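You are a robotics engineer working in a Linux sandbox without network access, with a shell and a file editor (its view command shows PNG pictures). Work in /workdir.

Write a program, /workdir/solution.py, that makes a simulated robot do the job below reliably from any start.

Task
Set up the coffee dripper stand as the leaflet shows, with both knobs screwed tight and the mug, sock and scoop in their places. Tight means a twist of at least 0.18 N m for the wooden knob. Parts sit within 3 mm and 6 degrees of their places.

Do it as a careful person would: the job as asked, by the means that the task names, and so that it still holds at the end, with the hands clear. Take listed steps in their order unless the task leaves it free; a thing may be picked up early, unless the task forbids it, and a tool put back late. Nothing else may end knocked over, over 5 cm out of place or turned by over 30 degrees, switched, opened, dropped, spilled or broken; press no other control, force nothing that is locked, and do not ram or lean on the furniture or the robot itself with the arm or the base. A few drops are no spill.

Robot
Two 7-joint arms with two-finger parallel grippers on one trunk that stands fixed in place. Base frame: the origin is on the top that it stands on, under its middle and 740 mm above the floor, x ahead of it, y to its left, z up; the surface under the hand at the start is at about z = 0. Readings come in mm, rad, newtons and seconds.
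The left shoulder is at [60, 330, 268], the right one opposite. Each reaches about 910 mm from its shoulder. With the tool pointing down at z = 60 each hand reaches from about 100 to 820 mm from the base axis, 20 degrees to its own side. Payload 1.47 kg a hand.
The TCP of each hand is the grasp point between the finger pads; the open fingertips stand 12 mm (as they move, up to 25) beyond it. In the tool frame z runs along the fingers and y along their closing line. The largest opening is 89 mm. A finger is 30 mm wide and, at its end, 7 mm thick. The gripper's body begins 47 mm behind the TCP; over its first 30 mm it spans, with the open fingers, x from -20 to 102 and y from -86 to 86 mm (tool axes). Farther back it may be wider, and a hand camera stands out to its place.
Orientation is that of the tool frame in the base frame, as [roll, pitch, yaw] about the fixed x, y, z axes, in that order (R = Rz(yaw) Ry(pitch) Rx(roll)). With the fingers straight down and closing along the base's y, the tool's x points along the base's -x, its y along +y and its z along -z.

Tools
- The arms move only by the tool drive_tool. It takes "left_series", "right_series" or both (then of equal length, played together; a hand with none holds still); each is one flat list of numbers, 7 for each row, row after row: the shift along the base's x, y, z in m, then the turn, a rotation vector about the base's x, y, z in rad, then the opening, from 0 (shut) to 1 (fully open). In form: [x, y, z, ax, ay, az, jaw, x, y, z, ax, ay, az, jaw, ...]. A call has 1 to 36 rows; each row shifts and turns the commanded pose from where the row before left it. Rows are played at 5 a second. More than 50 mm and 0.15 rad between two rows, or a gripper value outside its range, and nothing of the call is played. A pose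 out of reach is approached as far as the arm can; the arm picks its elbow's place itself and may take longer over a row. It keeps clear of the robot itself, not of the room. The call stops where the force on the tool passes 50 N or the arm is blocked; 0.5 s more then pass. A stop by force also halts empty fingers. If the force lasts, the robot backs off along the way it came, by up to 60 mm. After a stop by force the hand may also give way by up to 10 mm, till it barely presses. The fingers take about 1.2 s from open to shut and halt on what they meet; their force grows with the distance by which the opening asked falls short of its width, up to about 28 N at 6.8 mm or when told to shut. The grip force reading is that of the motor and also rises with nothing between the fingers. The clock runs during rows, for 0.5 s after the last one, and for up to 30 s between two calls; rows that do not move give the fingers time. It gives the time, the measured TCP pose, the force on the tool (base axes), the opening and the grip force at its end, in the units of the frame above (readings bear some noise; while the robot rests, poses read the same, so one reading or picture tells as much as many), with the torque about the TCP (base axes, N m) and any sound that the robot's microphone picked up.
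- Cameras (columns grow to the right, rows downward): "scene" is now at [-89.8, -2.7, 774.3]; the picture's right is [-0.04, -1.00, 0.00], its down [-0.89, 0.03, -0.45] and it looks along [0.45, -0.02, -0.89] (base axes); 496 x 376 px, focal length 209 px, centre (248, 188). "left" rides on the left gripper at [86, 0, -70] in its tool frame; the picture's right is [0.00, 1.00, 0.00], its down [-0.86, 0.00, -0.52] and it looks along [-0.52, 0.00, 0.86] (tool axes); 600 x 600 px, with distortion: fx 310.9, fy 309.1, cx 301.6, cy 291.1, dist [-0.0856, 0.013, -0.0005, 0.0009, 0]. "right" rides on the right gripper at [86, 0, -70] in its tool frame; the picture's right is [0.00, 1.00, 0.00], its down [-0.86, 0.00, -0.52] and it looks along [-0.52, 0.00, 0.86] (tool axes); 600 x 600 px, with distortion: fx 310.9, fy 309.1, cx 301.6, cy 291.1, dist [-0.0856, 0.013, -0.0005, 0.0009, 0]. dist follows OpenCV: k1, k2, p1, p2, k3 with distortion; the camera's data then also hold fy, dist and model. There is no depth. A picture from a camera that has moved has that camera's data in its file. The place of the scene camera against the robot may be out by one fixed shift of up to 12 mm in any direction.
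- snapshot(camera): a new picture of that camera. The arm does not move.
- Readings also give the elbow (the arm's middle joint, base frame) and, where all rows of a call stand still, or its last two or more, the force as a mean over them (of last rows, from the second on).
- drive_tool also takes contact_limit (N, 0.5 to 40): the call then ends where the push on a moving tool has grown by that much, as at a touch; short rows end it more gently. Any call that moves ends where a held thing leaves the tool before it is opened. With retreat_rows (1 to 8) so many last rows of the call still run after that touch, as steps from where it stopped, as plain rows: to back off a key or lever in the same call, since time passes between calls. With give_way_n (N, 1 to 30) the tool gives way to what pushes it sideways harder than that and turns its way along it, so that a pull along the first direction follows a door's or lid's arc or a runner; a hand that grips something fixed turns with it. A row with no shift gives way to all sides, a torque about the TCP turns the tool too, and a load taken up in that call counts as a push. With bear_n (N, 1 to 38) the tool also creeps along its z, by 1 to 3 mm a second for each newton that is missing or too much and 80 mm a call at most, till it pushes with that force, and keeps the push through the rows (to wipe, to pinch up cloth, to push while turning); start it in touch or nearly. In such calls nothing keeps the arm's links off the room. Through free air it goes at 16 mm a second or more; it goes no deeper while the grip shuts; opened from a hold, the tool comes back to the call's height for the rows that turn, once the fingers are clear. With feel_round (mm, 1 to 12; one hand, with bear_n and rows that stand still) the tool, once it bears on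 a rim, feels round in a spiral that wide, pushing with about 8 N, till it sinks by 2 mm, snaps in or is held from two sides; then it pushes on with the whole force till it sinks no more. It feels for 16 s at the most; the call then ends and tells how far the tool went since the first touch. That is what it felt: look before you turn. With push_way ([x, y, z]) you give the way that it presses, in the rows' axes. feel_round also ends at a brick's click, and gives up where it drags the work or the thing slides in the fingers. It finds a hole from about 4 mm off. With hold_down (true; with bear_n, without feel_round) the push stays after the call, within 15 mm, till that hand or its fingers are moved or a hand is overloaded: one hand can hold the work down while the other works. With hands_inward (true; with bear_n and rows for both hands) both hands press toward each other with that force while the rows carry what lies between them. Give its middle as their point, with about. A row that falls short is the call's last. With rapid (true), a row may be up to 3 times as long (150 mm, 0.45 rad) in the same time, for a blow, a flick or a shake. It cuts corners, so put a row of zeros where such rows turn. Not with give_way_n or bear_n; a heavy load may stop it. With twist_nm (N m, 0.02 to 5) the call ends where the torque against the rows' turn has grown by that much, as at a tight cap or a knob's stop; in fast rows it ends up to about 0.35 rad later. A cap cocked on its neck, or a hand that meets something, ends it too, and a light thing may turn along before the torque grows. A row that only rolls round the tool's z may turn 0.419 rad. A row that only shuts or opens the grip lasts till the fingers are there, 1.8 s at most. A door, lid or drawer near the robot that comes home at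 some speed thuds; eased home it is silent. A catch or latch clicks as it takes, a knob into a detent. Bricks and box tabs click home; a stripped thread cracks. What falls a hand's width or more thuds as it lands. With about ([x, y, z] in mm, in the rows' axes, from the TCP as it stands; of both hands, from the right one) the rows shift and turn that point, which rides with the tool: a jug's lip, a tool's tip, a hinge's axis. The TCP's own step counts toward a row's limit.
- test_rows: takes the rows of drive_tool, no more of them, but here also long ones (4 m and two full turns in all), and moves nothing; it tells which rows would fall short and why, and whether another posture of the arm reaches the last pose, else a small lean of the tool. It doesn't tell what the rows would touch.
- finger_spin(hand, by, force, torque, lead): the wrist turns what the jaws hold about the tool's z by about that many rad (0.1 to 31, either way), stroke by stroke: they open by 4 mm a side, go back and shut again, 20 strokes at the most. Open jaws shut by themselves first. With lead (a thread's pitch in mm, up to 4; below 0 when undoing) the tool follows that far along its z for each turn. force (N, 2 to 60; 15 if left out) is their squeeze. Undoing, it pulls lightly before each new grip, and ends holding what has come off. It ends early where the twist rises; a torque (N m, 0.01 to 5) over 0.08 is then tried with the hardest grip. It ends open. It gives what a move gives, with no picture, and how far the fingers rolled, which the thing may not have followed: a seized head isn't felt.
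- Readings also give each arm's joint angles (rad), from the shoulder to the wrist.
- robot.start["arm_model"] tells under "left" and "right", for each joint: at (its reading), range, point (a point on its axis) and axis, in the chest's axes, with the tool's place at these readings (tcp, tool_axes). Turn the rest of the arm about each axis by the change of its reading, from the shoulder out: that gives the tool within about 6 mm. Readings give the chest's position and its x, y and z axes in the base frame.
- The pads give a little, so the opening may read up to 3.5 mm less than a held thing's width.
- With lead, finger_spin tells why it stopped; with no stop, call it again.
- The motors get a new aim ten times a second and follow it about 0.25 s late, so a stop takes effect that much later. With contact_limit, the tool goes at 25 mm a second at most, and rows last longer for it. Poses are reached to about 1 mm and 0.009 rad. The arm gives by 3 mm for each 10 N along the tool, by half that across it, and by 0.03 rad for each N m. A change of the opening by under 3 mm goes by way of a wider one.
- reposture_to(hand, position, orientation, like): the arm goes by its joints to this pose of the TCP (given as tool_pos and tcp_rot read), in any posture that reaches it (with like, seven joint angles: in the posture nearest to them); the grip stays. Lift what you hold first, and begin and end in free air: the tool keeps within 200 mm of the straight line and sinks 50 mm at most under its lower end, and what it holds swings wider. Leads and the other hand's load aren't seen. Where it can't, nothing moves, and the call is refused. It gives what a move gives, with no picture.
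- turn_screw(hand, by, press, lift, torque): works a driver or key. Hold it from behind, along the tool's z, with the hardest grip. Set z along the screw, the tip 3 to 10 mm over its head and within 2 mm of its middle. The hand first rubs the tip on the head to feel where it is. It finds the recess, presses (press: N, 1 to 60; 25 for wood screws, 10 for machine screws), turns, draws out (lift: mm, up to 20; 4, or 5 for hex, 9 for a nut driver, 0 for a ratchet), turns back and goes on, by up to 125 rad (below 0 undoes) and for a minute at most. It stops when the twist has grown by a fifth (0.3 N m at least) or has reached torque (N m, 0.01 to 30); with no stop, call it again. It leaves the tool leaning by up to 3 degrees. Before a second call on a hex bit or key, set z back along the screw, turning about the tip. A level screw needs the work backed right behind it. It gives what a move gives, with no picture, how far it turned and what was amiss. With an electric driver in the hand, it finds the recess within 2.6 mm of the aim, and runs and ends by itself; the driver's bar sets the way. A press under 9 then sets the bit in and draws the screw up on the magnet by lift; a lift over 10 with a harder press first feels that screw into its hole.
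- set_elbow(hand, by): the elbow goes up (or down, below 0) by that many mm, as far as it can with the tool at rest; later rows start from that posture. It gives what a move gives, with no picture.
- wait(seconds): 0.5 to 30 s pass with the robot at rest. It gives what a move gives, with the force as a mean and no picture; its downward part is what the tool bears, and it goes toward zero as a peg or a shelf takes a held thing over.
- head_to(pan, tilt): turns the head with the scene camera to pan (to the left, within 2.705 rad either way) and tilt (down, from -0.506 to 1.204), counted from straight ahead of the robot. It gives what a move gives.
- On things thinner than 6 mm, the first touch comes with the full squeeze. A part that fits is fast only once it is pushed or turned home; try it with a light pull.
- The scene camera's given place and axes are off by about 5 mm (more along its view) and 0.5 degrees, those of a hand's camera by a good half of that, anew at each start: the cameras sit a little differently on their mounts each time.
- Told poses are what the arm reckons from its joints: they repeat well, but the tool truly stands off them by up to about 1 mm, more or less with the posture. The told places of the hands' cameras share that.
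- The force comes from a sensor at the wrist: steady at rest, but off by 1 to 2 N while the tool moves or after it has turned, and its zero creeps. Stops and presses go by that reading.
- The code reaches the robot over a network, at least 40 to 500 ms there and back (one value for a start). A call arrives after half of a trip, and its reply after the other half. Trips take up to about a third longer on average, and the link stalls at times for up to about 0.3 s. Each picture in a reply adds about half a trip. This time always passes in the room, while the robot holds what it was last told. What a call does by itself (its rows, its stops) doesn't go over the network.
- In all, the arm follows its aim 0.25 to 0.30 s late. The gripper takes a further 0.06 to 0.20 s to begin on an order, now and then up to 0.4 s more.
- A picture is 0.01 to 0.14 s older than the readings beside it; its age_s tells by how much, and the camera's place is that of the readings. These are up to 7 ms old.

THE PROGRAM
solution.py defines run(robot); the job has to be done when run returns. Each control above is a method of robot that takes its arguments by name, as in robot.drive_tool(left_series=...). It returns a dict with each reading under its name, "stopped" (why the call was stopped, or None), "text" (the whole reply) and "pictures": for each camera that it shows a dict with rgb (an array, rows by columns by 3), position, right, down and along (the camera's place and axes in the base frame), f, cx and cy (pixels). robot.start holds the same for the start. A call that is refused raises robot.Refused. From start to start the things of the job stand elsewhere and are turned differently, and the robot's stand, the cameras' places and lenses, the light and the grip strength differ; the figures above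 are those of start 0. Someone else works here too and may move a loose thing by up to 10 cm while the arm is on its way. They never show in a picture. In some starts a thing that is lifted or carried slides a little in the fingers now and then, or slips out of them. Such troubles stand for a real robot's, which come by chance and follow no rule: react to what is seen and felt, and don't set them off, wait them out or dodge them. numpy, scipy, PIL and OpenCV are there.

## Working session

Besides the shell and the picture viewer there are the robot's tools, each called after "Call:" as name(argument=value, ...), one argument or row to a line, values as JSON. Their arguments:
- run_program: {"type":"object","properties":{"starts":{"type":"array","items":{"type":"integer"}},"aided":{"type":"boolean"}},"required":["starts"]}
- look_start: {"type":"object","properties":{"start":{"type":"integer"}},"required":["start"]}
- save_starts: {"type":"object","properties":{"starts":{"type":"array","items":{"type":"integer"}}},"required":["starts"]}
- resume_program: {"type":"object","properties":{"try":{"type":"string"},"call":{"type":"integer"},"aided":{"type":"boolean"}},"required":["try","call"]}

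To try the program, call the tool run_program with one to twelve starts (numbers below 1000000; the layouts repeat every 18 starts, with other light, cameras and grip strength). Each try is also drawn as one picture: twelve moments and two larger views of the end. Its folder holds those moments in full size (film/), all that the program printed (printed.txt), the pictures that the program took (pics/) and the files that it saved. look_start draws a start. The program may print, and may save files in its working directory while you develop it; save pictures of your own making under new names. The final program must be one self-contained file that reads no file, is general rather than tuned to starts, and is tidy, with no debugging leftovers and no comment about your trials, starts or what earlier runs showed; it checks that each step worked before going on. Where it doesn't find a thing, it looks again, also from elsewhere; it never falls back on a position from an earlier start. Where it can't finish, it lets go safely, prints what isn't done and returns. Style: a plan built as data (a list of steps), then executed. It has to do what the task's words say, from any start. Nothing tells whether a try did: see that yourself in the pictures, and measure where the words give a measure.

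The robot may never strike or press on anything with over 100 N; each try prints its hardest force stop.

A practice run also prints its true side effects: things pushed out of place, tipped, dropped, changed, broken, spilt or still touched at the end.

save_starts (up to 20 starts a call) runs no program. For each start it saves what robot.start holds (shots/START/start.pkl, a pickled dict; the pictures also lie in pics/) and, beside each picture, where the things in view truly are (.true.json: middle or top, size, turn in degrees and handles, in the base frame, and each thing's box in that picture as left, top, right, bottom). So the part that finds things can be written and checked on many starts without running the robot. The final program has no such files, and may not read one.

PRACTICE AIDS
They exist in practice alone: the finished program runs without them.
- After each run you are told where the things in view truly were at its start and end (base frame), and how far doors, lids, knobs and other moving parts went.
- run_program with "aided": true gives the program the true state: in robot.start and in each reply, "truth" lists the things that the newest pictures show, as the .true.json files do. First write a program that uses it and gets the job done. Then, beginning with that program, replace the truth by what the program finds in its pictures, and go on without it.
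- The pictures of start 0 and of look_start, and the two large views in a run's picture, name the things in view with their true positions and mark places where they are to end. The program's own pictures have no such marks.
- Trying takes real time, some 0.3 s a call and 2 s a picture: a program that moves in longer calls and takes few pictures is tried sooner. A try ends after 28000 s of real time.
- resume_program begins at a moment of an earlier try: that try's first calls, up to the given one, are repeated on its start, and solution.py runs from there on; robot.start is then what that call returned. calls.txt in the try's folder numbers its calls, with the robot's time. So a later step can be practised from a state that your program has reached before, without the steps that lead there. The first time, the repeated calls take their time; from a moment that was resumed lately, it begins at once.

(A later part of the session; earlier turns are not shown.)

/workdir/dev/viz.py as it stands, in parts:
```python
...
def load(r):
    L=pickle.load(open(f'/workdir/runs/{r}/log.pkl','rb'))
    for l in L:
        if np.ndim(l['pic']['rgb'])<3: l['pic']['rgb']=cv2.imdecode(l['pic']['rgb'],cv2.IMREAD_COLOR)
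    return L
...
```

View /workdir/pics/m.png

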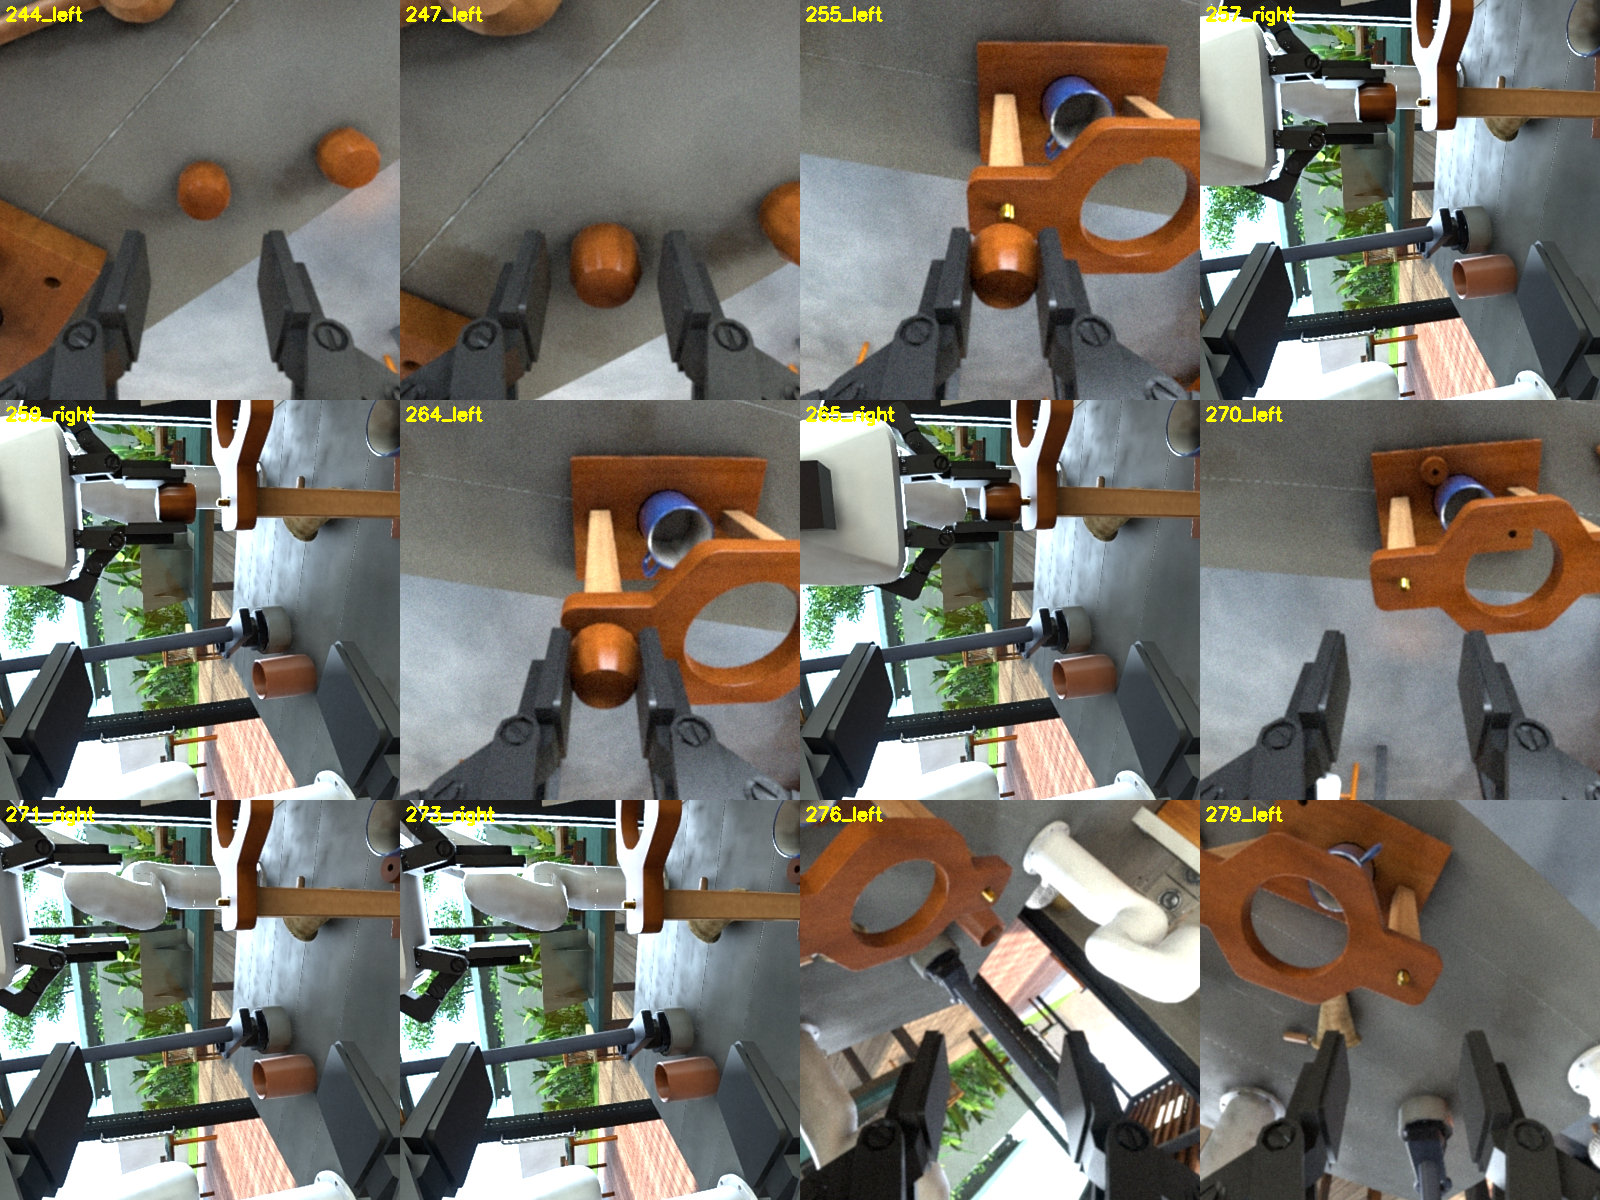

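```bash
cd /workdir; python3 - <<'E'
import cv2,numpy as np,json
R='/workdir/runs/031_start1001/pics/'
ims=[]
for n,c in (('257_right',(295,203)),('259_right',(295,203)),('265_right',(305,203)),('271_right',(310,203)),('255_left',(305,340)),('264_left',(305,350))):
    im=cv2.imread(R+n+'.png'); im=np.clip(im*min(2.5,110/np.median(im)),0,255).astype(np.uint8); h=50 if 'right' in n else 80
    ims.append(cv2.resize(im[c[1]-h:c[1]+h,c[0]-h:c[0]+h],(500,500),interpolation=cv2.INTER_CUBIC))
    j=json.load(open(R+n+'.json')); print(n,{k:(np.round(v,2).tolist() if k!='model' else v) for k,v in j.items() if k in('position','along')})
cv2.imwrite('/workdir/pics/m.png',np.vstack([np.hstack(ims[:3]),np.hstack(ims[3:])]))
E
cat src/50_body.py
```

```text
257_right {'position': [585.2, -168.7, 284.3], 'along': [-0.89, 0.41, -0.2]}
259_right {'position': [585.3, -169.1, 284.7], 'along': [-0.89, 0.41, -0.2]}
265_right {'position': [585.2, -169.2, 284.7], 'along': [-0.89, 0.41, -0.2]}
271_right {'position': [585.2, -169.2, 284.7], 'along': [-0.89, 0.41, -0.2]}
255_left {'position': [348.2, 20.2, 349.0], 'along': [0.43, -0.29, -0.86]}
264_left {'position': [347.8, 21.2, 334.6], 'along': [0.41, -0.26, -0.87]}


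# ------------------------------------------------------------------------------------------------- moving the robot

TOUCH, JAMMED = 4.0, 12.0


@dataclass(eq=False)
class Trip:
    """A posture that an arm might go to, what it costs without and with the way there, and that way once it is known."""
    hand: str
    goal: np.ndarray
    cost: float
    total: float
    path: list = None
    winding: bool = False


class Body:
    """Drives the robot and keeps the world's record of the arms up to date."""

    def __init__(self, robot, world):
        self.robot, self.world = robot, world
        self.readings = {}
        self.jaw = {hand: 1.0 for hand in HANDS}
        self.note(robot.start)

    def note(self, reply):
        self.readings.update(reply)
        for hand in HANDS:
            rotation = Rotation.from_euler("xyz", self.readings[hand + "_tcp_rot"]).as_matrix()
            self.world.tool[hand] = make_pose(self.readings[hand + "_tool_pos"], rotation)
            self.world.joints[hand] = np.array(self.readings[hand + "_joint angles"])
            self.world.opening[hand] = self.readings[hand + "_opening"]
            load = self.world.load_of(hand)
            if load:
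                load.pose = self.world.tool[hand] @ load.in_tool

    def call(self, control, **arguments):
        try:
            reply = getattr(self.robot, control)(**arguments)
        except self.robot.Refused as refusal:
            raise Refusal(f"{control} was refused: {refusal}") from None
        self.note(reply)
        for hand in HANDS:
            load = self.world.load_of(hand)
            if load and self.world.opening[hand] < 5:
                self.world.drop(load)
                raise Trouble(f"the {load.name} slipped out of the fingers")
            if load and load.width and abs(self.world.opening[hand] - load.width) > 1.6:
                load.width = None
                raise Trouble(f"the {load.name} turned over in the fingers")
        return reply

    def mover(self, hand, **options):
        load = self.world.load_of(hand)
        return Mover(self.world, hand, self.world.opening[hand], load, load and load.in_tool, **options)

    def play(self, hand, steps, **feel):
        """Plays rows of shifts (mm) and turns; tells whether they were stopped by what the hand was to feel for."""
        for first in range(0, len(steps), 36):
            rows = [np.r_[step[:3] / 1000, step[3:], self.jaw[hand]] for step in steps[first:first + 36]]
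            stopped = self.call("drive_tool", **{hand + "_series": np.ravel(rows).tolist()}, **feel)["stopped"]
            if stopped and not feel:
                raise Trouble(f"the {hand} hand was stopped: {stopped}")
            if stopped:
                return True
        return False

    def glide(self, hand, *poses, step=16.0, **feel):
        """Moves the tool on straight lines through the poses."""
        steps = []
        for start, end in zip((self.world.tool[hand], *poses), poses):
            change = difference(start, end)
            count = int(max(norm(change[:3]) / step, norm(change[3:]) / 0.1)) + 1
            steps += [change / count] * count
        return self.play(hand, steps, **feel)

    def roll(self, hand, angle, pace, **feel):
        """Rolls a tool that points straight down."""
        count = int(abs(angle) / pace) + 1
        return self.play(hand, [np.r_[np.zeros(5), np.radians(angle) / count]] * count, **feel)

    def twist(self, hand):
        """The torque on the tool about the vertical."""
        return self.readings[hand + "_torque"][2]

    def weigh(self, hand):
        """What the tool bears at rest, in N."""
        return -self.call("wait", seconds=1)[hand + "_force"][2]

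    def settle(self, hand, pose, tolerance=0.5):
        """Takes out what is left of the tool's distance from a pose that it has nearly reached."""
        for _ in range(4):
            distance, angle = gap(self.world.tool[hand], pose)
            if distance < tolerance and angle < tolerance:
                return
            self.play(hand, [difference(self.world.tool[hand], pose), np.zeros(6), np.zeros(6)])

    def set_opening(self, hand, opening):
        jaw = float(np.clip(opening / FULL_OPENING, 0, 1))
        if jaw != self.jaw[hand]:
            self.jaw[hand] = jaw
            self.play(hand, [np.zeros(6)] * 2)

    def route(self, hand, goal, winding=True):
        """A path to a posture, or None. If it can be done, a load is kept over the table, in case it should fall."""
        world, start = self.world, self.world.joints[hand]
        if world.load_of(hand):
            ends = world.inside_table(np.array([world.tool[hand], tool_pose(hand, goal)])[:, :3, 3])
            path = self.mover(hand, slack=TRAVEL_SLACK, fence=min(ends.min() - 5, 70)).route(start, goal, winding)
            if path or not winding:
                return path
        return self.mover(hand, slack=TRAVEL_SLACK).route(start, goal, winding)

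    def travel(self, options):
        """Goes through free air to the cheapest of some (cost, hand, posture), the way counted in; gives the hand."""
        queue = [Trip(hand, goal, cost, cost + length([self.world.joints[hand], goal])) for cost, hand, goal in options]
        failures = 0
        while queue:
            trip = min(queue, key=lambda trip: trip.total)
            if trip.path:
                if self.follow_path(trip.hand, trip.path):
                    return trip.hand
                queue, failures = [replace(other, path=None) for other in queue if other is not trip], failures + 1
            else:
                trip.path = self.route(trip.hand, trip.goal, trip.winding)
                if trip.path:
                    trip.total = trip.cost + length(trip.path)
                elif not trip.winding:
                    trip.total, trip.winding = trip.total + 1.2, True
                else:
                    queue, failures = [other for other in queue if other is not trip], failures + 1
            if failures >= 6:
                queue = [other for other in queue if other.path]
        raise Blocked("there is no free way for the arm")

    def follow_path(self, hand, path):
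        """Follows a path of postures, finding a new one where the arm strays from it; tells whether it arrived."""
        goal = path[-1]
        for _ in range(4):
            try:
                all(self.hop(hand, joints) for joints in waypoints(hand, path))
            except Refusal:
                break
            if max(gap(self.world.tool[hand], tool_pose(hand, goal))) < 10:
                return True
            path = self.route(hand, goal)
            if path is None:
                break
        return False

    def make_way(self, hand, needed, wanted=50.0):
        """Takes an idle arm away from the postures that the other arm is going to need."""
        busy = self.world.swept(OTHER[hand], needed)

        def distance(joints):
            gaps = ball_gaps(self.world.arm_balls(hand, joints), busy)
            return min(gaps[:UPPER_COUNT].min() * 1.5, gaps[UPPER_COUNT:].min(), 170)

        now = distance(self.world.joints[hand])
        if now < wanted:
            self.park(hand, lambda joints: np.inf if distance(joints) <= now else
                      max(wanted - distance(joints), 0) / 15 - distance(joints) / 80)

    def park(self, hand, cost):
        """Draws an arm in, to the folded posture that costs least, if it can get there."""
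        parked = folded_postures(np.clip(self.world.joints[hand][6], -2, 2))
        parked = parked[self.mover(hand, slack=1.5 * TRAVEL_SLACK).arm_room(parked) >= 0]
        options = [(cost(joints), hand, joints) for joints in parked]
        with suppress(Blocked):
            self.travel([option for option in options if np.isfinite(option[0])])

    def spread_out(self):
        """Draws the arms in, each to its own side."""
        for hand in (*HANDS, *HANDS[:1]):
            with suppress(Trouble):
                self.park(hand, lambda joints: SIDE[hand] * tool_pose(hand, joints)[1, 3] / 200)

    def reach(self, hand, goal, needed):
        """Brings an arm to a posture; the other arm makes way for that, and for the postures that are needed next."""
        way = list(np.linspace(self.world.joints[hand], goal, 6))
        self.make_way(OTHER[hand], needed + way[2:])
        try:
            self.travel([(0, hand, goal)])
        except Blocked:
            self.make_way(OTHER[hand], needed + way, wanted=150)
            self.travel([(0, hand, goal)])
        self.make_way(OTHER[hand], needed, wanted=25)
        if ball_gaps(self.world.arm_balls(OTHER[hand]), self.world.swept(hand, needed)).min() < 10:
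            raise Blocked("the arms are in each other's way")

    def hop(self, hand, joints):
        """One straight move of the joints; tells whether the arm took the posture that was asked."""
        pose = tool_pose(hand, joints)
        try:
            stopped = self.call("reposture_to", hand=hand, position=pose[:3, 3].tolist(), like=joints.tolist(),
                                orientation=roll_pitch_yaw(pose))["stopped"]
        except Refusal:
            stopped = self.edge_toward(hand, joints)
        if "left the tool" in str(stopped):
            return False
        if stopped:
            now = self.world.joints[hand]
            self.world.barred[hand].append(now + (joints - now) * 100 / (np.abs(joints - now) @ JOINT_LEVER + 100))
            raise Trouble(f"the {hand} arm was stopped on its way")
        return np.abs(self.world.joints[hand] - joints).max() < 0.2

    def edge_toward(self, hand, joints):
        """Does by rows the first part of a move that the robot finds too tight as a whole; tells if it was stopped."""
        start = self.world.joints[hand]
        line = np.linspace(start, joints, int(np.abs(joints - start) @ JOINT_LEVER / 70) + 2)
        tools = [tool_pose(hand, posture) for posture in line[1:9]]
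        way = follow(hand, start, tools)
        room = () if way is None else self.mover(hand).arm_room(way)
        if way is None or room.min() < min(room[0], 0) - 1:
            raise Refusal(f"the {hand} arm cannot go the way that was planned")
        return self.glide(hand, *tools, step=10, contact_limit=JAMMED)


def waypoints(hand, path):
    """Cuts a path into moves so short that the tool stays near the straight line between their ends."""
    found = []
    for start, end in zip(path, path[1:]):
        for count in range(1, 9):
            line = np.linspace(start, end, 2 * count + 1)
            tcp = arm_frames(hand, line)[1]["tcp"]
            bulge = norm(tcp[1::2] - (tcp[:-1:2] + tcp[2::2]) / 2, axis=1).max()
            sag = (np.minimum(tcp[:-1:2, 2], tcp[2::2, 2]) - tcp[1::2, 2]).max()
            if bulge < 110 and sag < 25 and np.abs(end - start).max() / count < 2.2:
                break
        found += list(line[2:-1:2]) + [end]
    return found
```

View /workdir/pics/m.png

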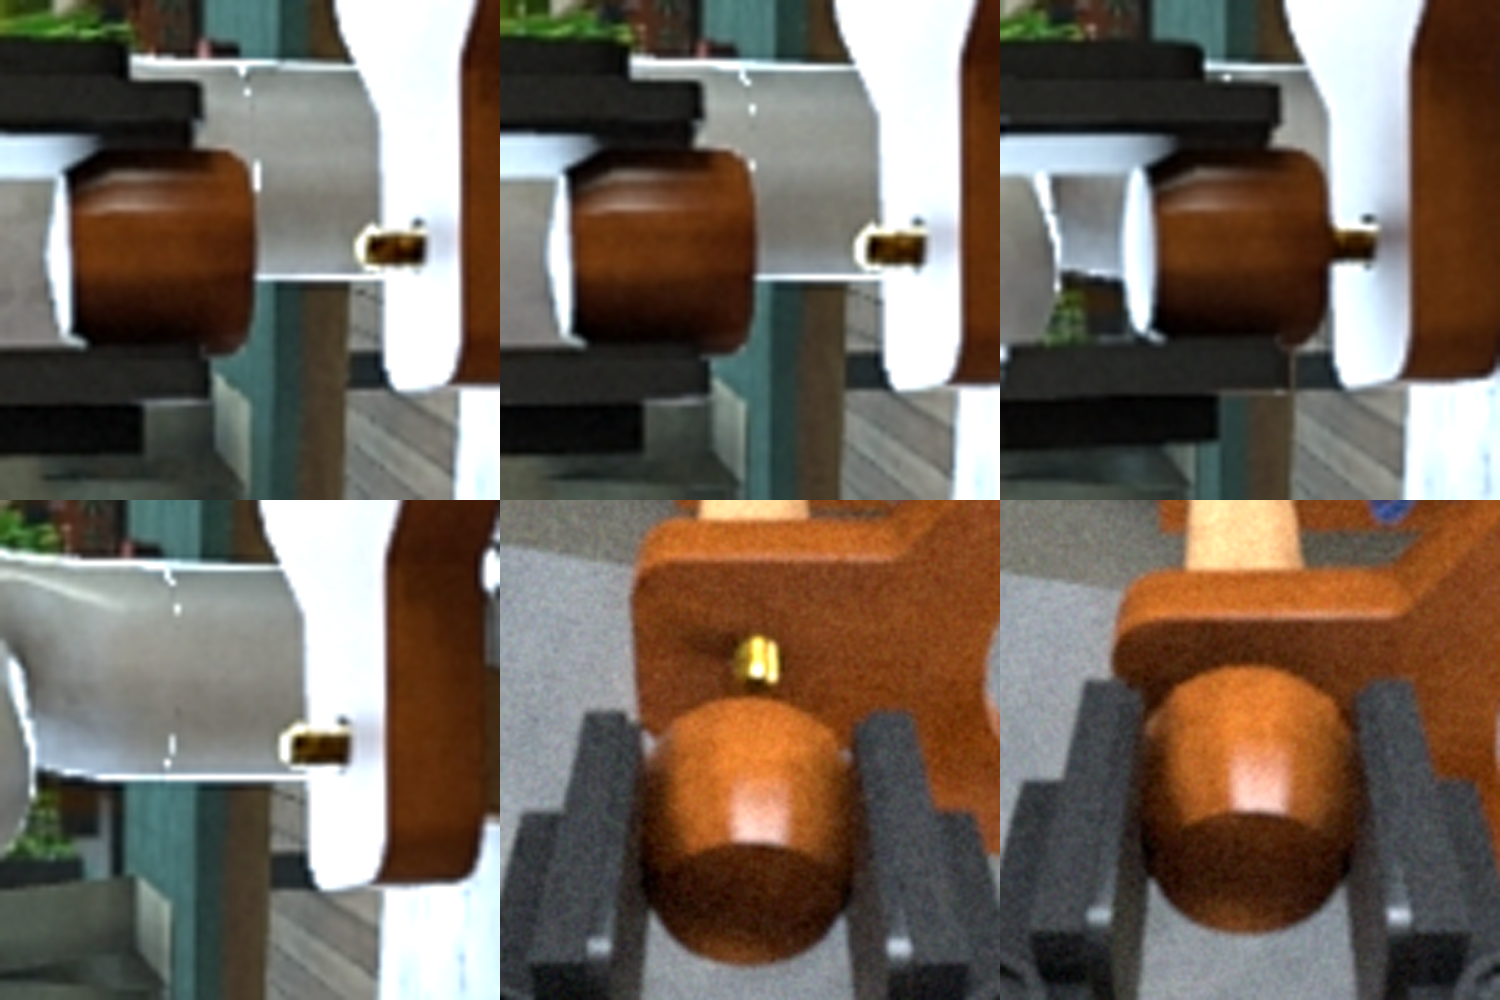

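```bash
cd /workdir; cat dev/logged.py dev/r_full.py | cut -c1-220
```

```text
import pickle, time, traceback, sys
np.set_printoptions(precision=2, suppress=True, linewidth=170)
LOG, BELIEF, CALLS = [], {}, [0]
def belief(body):
    w = body.world
    return dict(table=w.table, mounts={k: v.copy() for k, v in EYES[0].mounts.items()} if EYES else None, jaw=dict(body.jaw),
                things={t.name: (t.pose, t.holder, t.in_tool, t.seat) for t in w.things})
EYES = []
_eyes_init = Eyes.__init__
def _init(self, body): _eyes_init(self, body); EYES[:] = [self]
Eyes.__init__ = _init
_call = Body.call
def _counted(self, control, **arguments):
    f, names = sys._getframe(1), []
    while f and len(names) < 12: names.append(f.f_code.co_name); f = f.f_back
    BELIEF[CALLS[0]] = dict(belief(self), next=(control, arguments), stack=names, state={k: v for k, v in self.readings.items() if k not in ("pictures", "arm_model", "truth")})
    CALLS[0] += 1
    reply = _call(self, control, **arguments)
    for line in reply["text"].split("\n"):
        if any(word in line for word in ("leant", "sound", "heard", "thud", "left the")): print("   !!", CALLS[0], control, line[:150])
    if control == "snapshot":
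        camera = arguments["camera"]
        pic = dict(reply["pictures"][camera]); pic["rgb"] = cv2.imencode(".png", np.asarray(pic["rgb"]))[1]
        LOG.append(dict(BELIEF[CALLS[0] - 1], call=CALLS[0], cam=camera, pic=pic, truth=reply.get("truth"), tag=''))
    return reply
Body.call = _counted
def save_log(): pickle.dump(LOG, open('log.pkl', 'wb')); pickle.dump(BELIEF, open('belief.pkl', 'wb'))
def show(w):
    print('  ', '; '.join('%s %s' % (t.name, None if t.pose is None else '%s %.0f %.0f' % (t.centre.round(), heading(t.pose[:3, 0]), tilt_of(t.pose))) for t in w.things))
def restore(robot, b, call=0):
    w = World(); w.table = b['table']; CALLS[0] = call
    for t in w.things: t.pose, t.holder, t.in_tool, t.seat = b['things'][t.name]
    robot.start = {**b['state'], **robot.start}
    body = Body(robot, w); eyes = Eyes(body); eyes.mounts.update(b['mounts'])
    body.jaw = b.get('jaw') or {h: 0.0 if w.load_of(h) else w.opening[h] / FULL_OPENING for h in HANDS}
    return w, body, eyes
TRACE = open('trace.txt', 'w'); WK = []
def tr(*a): print('%4d %4.0f' % (CALLS[0], WK[0].body.readings['clock']), *a, file=TRACE, flush=True)
def spy(cls, name, before=None, after=None):
    old = getattr(cls, name)
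    def new(self, *a, **k):
        if before: before(self, *a, **k)
        t = time.process_time()
        try: r = old(self, *a, **k)
        except Trouble as e:
            if name in ('advance', 'calibrate', 'review', 'adjust'): tr('  TROUBLE', e)
            raise
        if after: after(self, r, time.process_time() - t, *a, **k)
        return r
    setattr(cls, name, new)
def stepof(thing): return next((s for s in PLAN if s.part == thing.name), None)
def mis(thing):
    try: return np.round(WK[0].misfit(stepof(thing)), 1)
    except Exception: return ''
KIND = {'dripper base': BASE, 'dripper post': POST, 'dripper top': TOP, 'enamel mug': MUG, 'cotton coffee sock': SOCK, 'coffee scoop': SCOOP, 'wooden knob': KNOB}
def truth_of(thing):
    items = [t for l in LOG[-3:][::-1] for t in l['truth'] or [] if KIND.get(t['name']) is thing.shape]
    if not items or thing.pose is None: return ''
    t = min(items, key=lambda t: round(norm(np.array(t['centre']) - thing.centre) / 15))
    return 'belief %s %.0f/%.0f true %s %.0f/%.0f' % (thing.centre.round(1), heading(thing.pose[:3, 0]), tilt_of(thing.pose), t['centre'], t['yaw'], t['tilt'])
def sup(s): return '%.2f/%d' % (s.share, s.count)
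spy(Worker, '__init__', after=lambda s, r, t, *a: WK.append(s))
spy(Worker, 'advance', before=lambda s, st: tr('==', st.title))
spy(Worker, 'review', before=lambda s, *a: tr('== review'))
spy(Hands, 'shove', before=lambda s, th: tr('   SHOVE', th.name))
spy(Hands, 'put_away', before=lambda s, th: tr('   PUT AWAY', th.name))
spy(Worker, 'next_leg', after=lambda s, r, t, st, th: tr('  leg', th.name, r and (r.hand, r.end.final, round(r.cost, 1)), 'cpu %.0f' % t))
spy(Worker, 'check', after=lambda s, r, t, st, v: tr('  checked', st.part, st in s.done, mis(s.world[st.part])))
spy(Eyes, 'measure_on_stand', after=lambda s, r, t, th, v, *a: tr('   on stand', th.name, len(v), sup(r), mis(th), truth_of(th)))
spy(Eyes, 'measure_loose', after=lambda s, r, t, th, v, *a: tr('   loose', th.name, len(v), sup(r), truth_of(th)))
spy(Eyes, 'is_still_there', after=lambda s, r, t, th, *a: tr('   still', th.name, r, truth_of(th)))
spy(Eyes, 'find_again', before=lambda s, th, *a: tr('   FIND AGAIN', th.name))
spy(Hands, 'lower', before=lambda s, st, h, tool, f: AIM.__setitem__(slice(None), [tool]), after=lambda s, r, t, st, h, tool, f: (AIM.clear(), tr('   lower', r, difference(tool, s.world.tool[h])[:3].round(1))))
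AIM = []
spy(Body, 'glide', after=lambda s, r, t, h, *p, **f: AIM and f.get('contact_limit') and tr('    touch', r, difference(AIM[0], s.world.tool[h])[:3].round(1)))
spy(Hands, 'has_caught', after=lambda s, r, t, h, w: tr('   CAUGHT', r, w, s.body.readings[h + '_force']))
spy(Body, 'edge_toward', before=lambda s, h, j: tr('   EDGE', h), after=lambda s, r, t, h, j: tr('   edged', r, np.round(gap(s.world.tool[h], tool_pose(h, j)))))
spy(Eyes, 'find_leaflet', after=lambda s, r, t, v: tr('   leaflet', len(v), s.world['leaflet'].pose is not None and (s.world['leaflet'].centre.round(), heading(s.world['leaflet'].pose[:3, 0]).round()), [(t['centre'], t['
spy(Hands, 'grip', after=lambda s, r, t, th, h, g: th.seat is None and tr('   grip', h, s.world.opening[h], g.width))
spy(Hands, 'adjust', before=lambda s, th, a: tr('   adjust', th.name, np.round(gap(th.pose, a), 1)))
spy(Body, 'roll', after=lambda s, r, t, h, a, p, **f: f and tr('    roll %.0f pace %.0f' % (a, p), f, r, 'o', s.world.opening[h], 'T', s.readings[h + '_torque'][2], 'yaw %.0f' % heading(s.world.tool[h][:3, 0])))
spy(Body, 'travel', after=lambda s, r, t, o: t > 6 and tr('   slow travel', r, 'cpu %.0f' % t))
def verdict():
    """Errors against the true base, from the newest truth."""
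    seen = {}
    for l in LOG[-12:]:
        for t in l['truth'] or []: seen[t['name'], round(t['centre'][0] / 40), round(t['centre'][1] / 40)] = t
    bases = [t for t in seen.values() if t['name'] == 'dripper base']
    if not bases: return
    B = on_table(*bases[-1]['centre'][:2], bases[-1]['yaw']); out = []
    for st in PLAN:
        th = WK[0].world[st.part]; c = apply(B @ st.seat, th.shape.centre)
        items = [t for t in seen.values() if KIND.get(t['name']) is th.shape]
        if not items: out.append(st.part + ' ?'); continue
        t = min(items, key=lambda t: norm(t['centre'] - c))
        out.append('%s %s t%.0f' % (st.part, np.int_(np.round(t['centre'] - c)), t['tilt']) + (' y%.0f' % wrap(t['yaw'] - heading((B @ st.seat)[:3, 0])) if st.askew else ''))
    print('VERDICT', '; '.join(out)); tr('VERDICT', '; '.join(out))
real_run = run
def run(robot):
    try: real_run(robot)
    except Exception: traceback.print_exc()
    print('cpu %.0f pics %d' % (time.process_time(), len(LOG))); verdict(); save_log()
```

```bash
cd /workdir; for f in runs/02[0-9]_start*/trace.txt runs/030_start*/trace.txt; do awk -v f=$f '/== (left|right) knob/{k=1} /== (sock|scoop|review|top|mug|left post|right post)/{k=0} k&&/touch|lower|caught|weigh/{s=s" | "$3" "$4" "$5" "$6" "$7" "$8} END{print substr(f,6,12) s}' $f; done | sed 's/  */ /g' | cut -c1-260 | tail -70
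```

```text
023_start138 | touch True [ 0.3 -0.5 6.4] | lower True [ 0.3 -0.5 6.4] | touch True [-0.3 0.5 6.6] | lower True [-0.3 0.5 6.6] 
023_start139 | touch True [ 0.4 -0.3 6.1] | lower True [ 0.4 -0.3 6.1] | touch True [-0.1 -0.2 6.5] | lower True [-0.1 -0.2 6.5] 
023_start140
023_start141 | touch True [-0.1 0.3 6.1] | lower True [-0.1 0.3 6.1] | touch True [-0.2 -0.4 5.2] | lower True [-0.2 -0.4 5.2] 
023_start142 | touch True [0.5 0.5 6.3] | lower True [0.5 0.5 6.3] | touch True [ 0.1 -0.2 5.3] | lower True [ 0.1 -0.2 5.3]
023_start143 | touch True [ 0.4 -0.2 6.2] | lower True [ 0.4 -0.2 6.2] | touch True [0.6 0.1 5.7] | lower True [0.6 0.1 5.7] 
023_start144 | touch True [-0. 0.3 6. ] | lower True [-0. 0.3 6. ] | touch True [-0.3 -0.1 6. ] | lower True [-0.3 -0.1 6. ]
023_start148 | touch True [ 0.7 -0.2 6.1] | lower True [ 0.7 -0.2 6.1] | touch True [ 0.6 -0.3 8. | touch True [ 1.3 -0.1 7.7] | touch True [-0.8 -0.5 8. ] | touch True [0.9 0.2 7.8] | touch True [-0.6 -1. 8. ] | touch True [2. 0.5 8.1] | touch True [ 1.8 -1.8
024_start145 | touch True [-0.1 0.1 7.1] | lower True [-0.1 0.1 7.1] | touch True [0.1 0.9 7. ] | lower True [0.1 0.9 7. ]
024_start146 | touch True [0.6 0.2 5.9] | lower True [0.6 0.2 5.9] | touch True [ 0.2 -0.6 6.5] | lower True [ 0.2 -0.6 6.5]
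024_start147 | touch True [0.5 0.1 5.9] | lower True [0.5 0.1 5.9] | touch True [-0.1 -0.3 6.4] | lower True [-0.1 -0.3 6.4] 
024_start149 | touch True [ 0.2 -0.5 6.1] | lower True [ 0.2 -0.5 6.1] | touch True [-0.2 -0.2 6. ] | lower False [-0.2 -0.4 9.9] | touch True [ 0.4 -0.3 5.8] | lower True [ 0.4 -0.3 5.8]
024_start150 | touch True [-0.2 0.5 5.8] | lower True [-0.2 0.5 5.8] | touch True [ 1. -1. 5.4] | lower True [ 1. -1. 5.4]
024_start151 | touch True [0.2 0.1 5.9] | lower True [0.2 0.1 5.9] | touch True [ 0.2 -0.3 5.2] | lower True [ 0.2 -0.3 5.2]
024_start152 | touch True [-0.1 -0.2 5.8] | lower True [-0.1 -0.2 5.8] | touch True [ 0.8 -0.5 6. | lower True [ 0.8 -0.5 6.
024_start153 | touch True [ 0.5 -0.3 6.7] | lower True [ 0.5 -0.3 6.7] | touch True [ 0.6 -0.7 6.6] | lower True [ 0.6 -0.7 6.6]
024_start154 | touch True [0.7 0.2 6.5] | lower True [0.7 0.2 6.5] | touch True [-0.5 -0.9 4.7] | lower True [-0.5 -0.9 4.7] 
024_start155 | touch True [ 0.3 -0.8 5.7] | lower True [ 0.3 -0.8 5.7] | touch True [-0.6 -1. 5.9] | lower True [-0.6 -1. 5.9] 
024_start158
024_start166 | touch True [ 0.6 -0.3 5.6] | lower True [ 0.6 -0.3 5.6] | touch True [ 1.1 -1.2 6.7] | lower True [ 1.1 -1.2 6.7]
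025_start158
026_start162 | touch True [0.5 0.9 5.8] | lower True [0.5 0.9 5.8] | touch True [-0.4 0.8 6.1] | lower True [-0.4 0.8 6.1] 
026_start165 | touch True [-0.1 -0.2 5.9] | lower True [-0.1 -0.2 5.9] | touch True [ 0. -0.3 6.1] | lower True [ 0. -0.3 6.1]
026_start168 | touch True [0.3 0.2 6.2] | lower True [0.3 0.2 6.2] | touch True [ 0.5 -0.2 5.6] | lower True [ 0.5 -0.2 5.6]
026_start171 | touch True [ 0.4 -0. 9.3] | touch True [0.1 0.8 9.1] | touch True [ 0.7 -1.4 7.1] | lower True [ 0.7 -1.4 7.1] | touch True [ 0.8 -0.2 6.3] | lower True [ 0.8 -0.2 6.3]
026_start172
026_start174
026_start175 | touch True [-0.4 -0.3 6.1] | lower True [-0.4 -0.3 6.1] | touch True [-0.2 -0.2 5.7] | lower True [-0.2 -0.2 5.7] 
026_start176
026_start177 | touch True [ 0.7 -0.1 3.4] | lower True [ 0.7 -0.1 3.4] | touch True [-0.4 0.2 5.9] | lower True [-0.4 0.2 5.9] 
026_start178 | touch True [-0.1 0.7 6.4] | lower True [-0.1 0.7 6.4] | touch True [-0.2 -0.3 5.6] | lower True [-0.2 -0.3 5.6] 
026_start179 | touch True [ 0.5 -0.2 5.8] | lower True [ 0.5 -0.2 5.8] | touch True [ 0.5 -0.2 5.5] | lower True [ 0.5 -0.2 5.5]
026_start184 | touch True [ 0.5 -0.3 5.7] | lower True [ 0.5 -0.3 5.7] | touch True [ 0.7 -1. 5.5] | lower True [ 0.7 -1. 5.5]
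027_start176
028_start172
029_start176
030_start181
030_start182 | touch True [ 0.2 -0.7 5.6] | lower True [ 0.2 -0.7 5.6] | touch True [ 0.4 -0.3 7.3] | touch True [-0.1 0.8 7.1] | lower True [-0.1 0.8 7.1] 
030_start183 | touch True [-0. -0.3 5.9] | lower True [-0. -0.3 5.9] | touch True [1. 0.8 6.2] | lower True [1. 0.8 6.2] 
030_start185 | touch True [-0.3 -0.3 9.2] | touch True [-0.5 1. 9.3] | touch True [ 0.9 -1.4 9.3] | touch True [-1.5 0.1 9.4] | touch True [-0.6 -1.2 9.3] | touch True [0.7 0.5 9.2] | touch True [ 1.6 -0.2 9.3] | touch True [-1.5 1. 9.4] | touch True [-1.7 -1.
030_start186 | touch True [ 0.4 -0.3 7.2] | lower True [ 0.4 -0.3 7.2] | touch True [-0.2 -0.8 7. ] | lower True [-0.2 -0.8 7. ]
030_start187
030_start188 | touch True [0.2 0.7 5.9] | lower True [0.2 0.7 5.9] 
030_start191 | touch True [ 0.1 -0.3 7.7] | touch True [-0.7 0.7 7.9] | touch True [ 0.9 -1.1 7.8] | touch True [-1.4 -0.4 7.7] | touch True [-0.1 -1.6 8. ] | touch True [0.1 0.8 7.9] | touch True [ 1.6 -0.2 6.9] | touch False [ 2.1 -0.4 5.6] | lower True [ 2.
030_start192
030_start194
```

```bash
cd /workdir; grep -H CAUGHT runs/*/trace.txt | sed 's/runs\///; s/\/trace.txt//; s/  */ /g' | awk '{print}' | cut -c1-100 | awk -F: '{c[$1]++; if (c[$1]<=4 || /True/) print}' | head -50; cat dev/r_screw.py | cut -c1-200 | head -60; grep -l -i "r_screw\|def pull" runs/*/solution.py | head
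```

```text
023_start148: 359 618 CAUGHT False -0.0 [0.2, 0.1, 0.0]
023_start148: 367 628 CAUGHT False 0.1 [-0.1, 0.0, -0.2]
023_start148: 373 636 CAUGHT False 0.2 [-0.1, 0.0, -0.1]
023_start148: 379 643 CAUGHT False 0.2 [0.0, 0.0, 0.0]
024_start149: 344 663 CAUGHT False -0.0 [-0.1, -0.2, -0.2]
026_start171: 257 452 CAUGHT False 0.4 [0.0, -0.5, 0.1]
026_start171: 267 464 CAUGHT False 0.1 [-0.2, 0.2, -0.1]
030_start182: 528 978 CAUGHT False 0.9 [-0.4, 0.1, -0.4]
030_start185: 281 675 CAUGHT False -0.0 [-0.3, 0.0, -0.2]
030_start185: 287 685 CAUGHT False -0.1 [-0.2, 0.2, -0.5]
030_start185: 293 695 CAUGHT False 0.1 [0.3, -0.1, -0.5]
030_start185: 301 708 CAUGHT False 0.3 [-0.4, -0.2, -0.2]
030_start185: 707 1386 CAUGHT True -13.0 [-0.3, -0.3, 1.3]
030_start185:1134 2167 CAUGHT True -0.2 [0.0, -0.1, 1.6]
030_start191: 324 768 CAUGHT False 0.1 [0.1, -0.1, 0.0]
030_start191: 333 781 CAUGHT False -0.0 [-0.2, 0.1, -0.1]
030_start191: 339 790 CAUGHT False 0.3 [0.1, 0.0, 0.0]
030_start191: 349 805 CAUGHT False -0.2 [0.2, 0.1, 0.0]
030_start191: 373 840 CAUGHT True -0.3 [-0.1, -0.2, 5.6]
def run(robot):
    B = pickle.load(open('/workdir/runs/013_start6/belief.pkl', 'rb'))
    w, body, eyes = restore(robot, B[max(B)], 252); hand = 'right'; w['knob A'].holder = None
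    def rd(tag, st=None):
        r = body.readings
        print(tag, np.array(r[hand + '_tool_pos']), 'yaw %.2f' % r[hand + '_tcp_rot'][2], 'F', r[hand + '_force'], 'T', r[hand + '_torque'], 'o', r[hand + '_opening'], 'STOP' if st else '', end=' ')
        t = body.call('snapshot', camera='left')['truth']
        print(*['%s %s %.0f' % (x['name'][-4:], np.int_(x['centre']), x['yaw']) for x in t if ('knob' in x['name'] and x['centre'][2] > 100) or 'base' in x['name'] or 'top' in x['name']])
    try:
        def roll(a, rate=0.4, **o):
            n = int(abs(a) / rate) + 1
            return body.play(hand, [np.r_[0, 0, 0, 0, 0, -a / n]] * n + [np.zeros(6)], **o)
        body.glide(hand, raised(w.tool[hand], 4.5)); roll(-0.8); rd('open'); body.set_opening(hand, 0); rd('shut')
        for k in range(9):
            st = roll(0.07, 0.03, twist_nm=0.2); rd('turn%d' % k, st)
            if body.readings[hand + '_torque'][2] < -0.45: break
        body.set_opening(hand, 38); rd('open')
        body.set_opening(hand, 0); body.play(hand, [np.zeros(6)] * 5, bear_n=10); rd('press')
        for k in range(6):
            st = roll(0.07, 0.03, twist_nm=0.2, bear_n=10); rd('turn%d' % k, st)
            if body.readings[hand + '_torque'][2] < -0.4: break
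        body.set_opening(hand, 38); rd('open')
        body.set_opening(hand, 0)
        for k in range(8):
            st = roll(-0.07, 0.03, twist_nm=0.3); rd('undo%d' % k, st)
    except Exception:
        traceback.print_exc()
    save_log()
```

```bash
cd /workdir; grep -n -A28 "== left knob" runs/026_start177/trace.txt | cut -c1-190 | head -60; cat dev/calls.py
```

```text
121: 318  552 == left knob screwed tight
122- 320  558    loose knob A 1 0.74/85 belief [ 99.1 437.   12.5] 0/0 true [99.0, 437.0, 13.0] 78/0
123- 320  558   leg knob A ('left', True, np.float64(7.3)) cpu 0
124- 328  580    still knob A True [0.8 0. ] belief [ 99.5 436.4  12.5] 0/0 true [99.0, 437.0, 13.0] 78/0
125- 333  586    still knob A True [0.6 0. ] belief [100.2 436.5  12.5] -0/0 true [99.0, 437.0, 13.0] 78/0
126- 334  588    grip left 27.9 27.5
127- 338  593    EDGE left
128- 339  600    edged False [149.  88.]
129- 348  620    on stand knob A 3 0.69/58 [   1.9   22.7    5.3 -120.4] belief [137.5  32.8 256.2] -25/5 true [139.0, 33.0, 259.0] 53/4
130- 355  632     touch True [ 0.7 -0.1  3.4]
131- 357  632    on stand knob A 2 0.00/0 [   0.5    3.4    0.2 -120.5] belief [140.2  34.9 237. ] -25/0 true [142.0, 36.0, 240.0] 53/6
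132- 357  632    lower True [ 0.7 -0.1  3.4]
133- 362  641    on stand knob A 2 0.58/64 [   2.2    1.5    1.1 -174.8] belief [137.2  34.1 235.1] -80/1 true [141.0, 34.0, 239.0] 1/0
134- 362  641   checked knob A False [   0.     1.5    0.  -174.8]
135: 362  641 == left knob screwed tight
136- 366  651    still knob A True [1.6 0.1] belief [140.1  32.8 235.1] -79/0 true [141.0, 34.0, 239.0] 1/0
137- 371  662     roll -200 pace 16 {'twist_nm': 0.1} False o 27.9 T 0.03 yaw 111
138- 375  672     roll -200 pace 16 {'twist_nm': 0.1} False o 27.5 T 0.04 yaw 110
139- 379  682     roll -200 pace 16 {'twist_nm': 0.1} False o 27.5 T 0.03 yaw 111
140- 384  694     roll -200 pace 16 {'twist_nm': 0.1} False o 27.5 T 0.03 yaw 110
141- 388  705     roll -200 pace 16 {'twist_nm': 0.1} False o 27.5 T 0.05 yaw 111
142- 392  715     roll -200 pace 16 {'twist_nm': 0.11} False o 27.9 T 0.05 yaw 111
143- 397  726     roll -200 pace 16 {'twist_nm': 0.11} False o 27.5 T 0.03 yaw 110
144- 402  738     roll -200 pace 16 {'twist_nm': 0.1} False o 27.9 T 0.04 yaw 110
145- 406  748     roll -200 pace 16 {'twist_nm': 0.1} False o 26.9 T 0.02 yaw 111
146- 410  759     roll -200 pace 16 {'twist_nm': 0.1} False o 27.5 T 0.05 yaw 110
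147- 414  768     roll -200 pace 16 {'twist_nm': 0.1} True o 27.5 T -0.11 yaw 147
148- 419  783     roll -60 pace 2 {'twist_nm': 0.31} True o 27.3 T 0.1 yaw -89
149- 424  788    on stand knob A 2 0.77/57 [   1.2   -1.3    0.7 -174.8] belief [138.6  34.4 232.3] -79/1 true [141.0, 34.0, 233.0] -15/0
150- 424  788   checked knob A True [   0.     0.     0.  -174.8]
151- 424  788 == right knob screwed tight
152- 426  793    loose knob B 1 0.62/81 belief [294.6 222.5  12.5] -0/0 true [295.0, 222.0, 13.0] -115/0
153- 426  793   leg knob B ('right', True, np.float64(4.3)) cpu 0
154- 431  802    still knob B True [0.9 0. ] belief [293.8 222.4  12.5] -0/0 true [295.0, 222.0, 13.0] -115/0
155- 434  805    still knob B True [0.4 0. ] belief [294.1 222.7  12.5] -0/0 true [295.0, 222.0, 13.0] -115/0
156- 435  807    grip right 27.5 27.5
157- 445  822    on stand knob B 1 0.76/84 [ 0.9 24.9  0.8 -0. ] belief [125.4 170.6 258.5] 96/1 true [126.0, 169.0, 259.0] -14/1
158- 450  855     touch True [-0.4  0.2  5.9]
159- 452  855    on stand knob B 2 0.74/74 [ 1.8  5.9  0.3 -0.1] belief [124.3 170.7 239.5] 96/0 true [125.0, 170.0, 240.0] -14/0
160- 452  855    lower True [-0.4  0.2  5.9]
161- 457  862    on stand knob B 2 0.58/62 [  1.5   4.7   0.3 -37.9] belief [126.7 169.7 238.3] 58/0 true [126.0, 170.0, 239.0] -52/0
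162- 457  862   checked knob B False [  0.    4.7   0.  -37.9]
163- 457  862 == right knob screwed tight
from data import *
def calls(run,a,b,names=()):
    B=beliefs(run); L={l['call']:l for l in pickle.load(open(f'/workdir/runs/{run}/log.pkl','rb'))}
    for k in range(a,b+1):
        if k not in B: break
        c,arg=B[k-1]['next']; s=B[k]['state']; h=arg.get('hand') or arg.get('camera') or ('left' if 'left_series' in arg else 'right')
        if c=='snapshot':
            print(k,'snap',h,'; '.join('%s %s y%.0f t%.0f'%(t['name'].split()[-1],np.int_(t['centre']),t['yaw'],t['tilt']) for t in L[k]['truth'] or [] if any(n in t['name'] for n in names))); continue
        if h not in HANDS: print(k,c); continue
        rows=np.reshape(arg.get(h+'_series',[0]*7),(-1,7))
        print(k,c[:5],h[0],B[k-1]['stack'][1 if c!='drive_tool' else 2],B[k-1]['stack'][3],len(rows),(rows.sum(0)[:3]*1000).round(1),{x:y for x,y in arg.items() if x in('contact_limit','twist_nm','bear_n')} or '','->',np.array(s[h+'_tool_pos']),'o',s[h+'_opening'],'F',np.array(s[h+'_force']),'STOP' if s.get('stopped') else '')
if __name__=='__main__': calls(sys.argv[1],int(sys.argv[2]),int(sys.argv[3]),sys.argv[4:])
```

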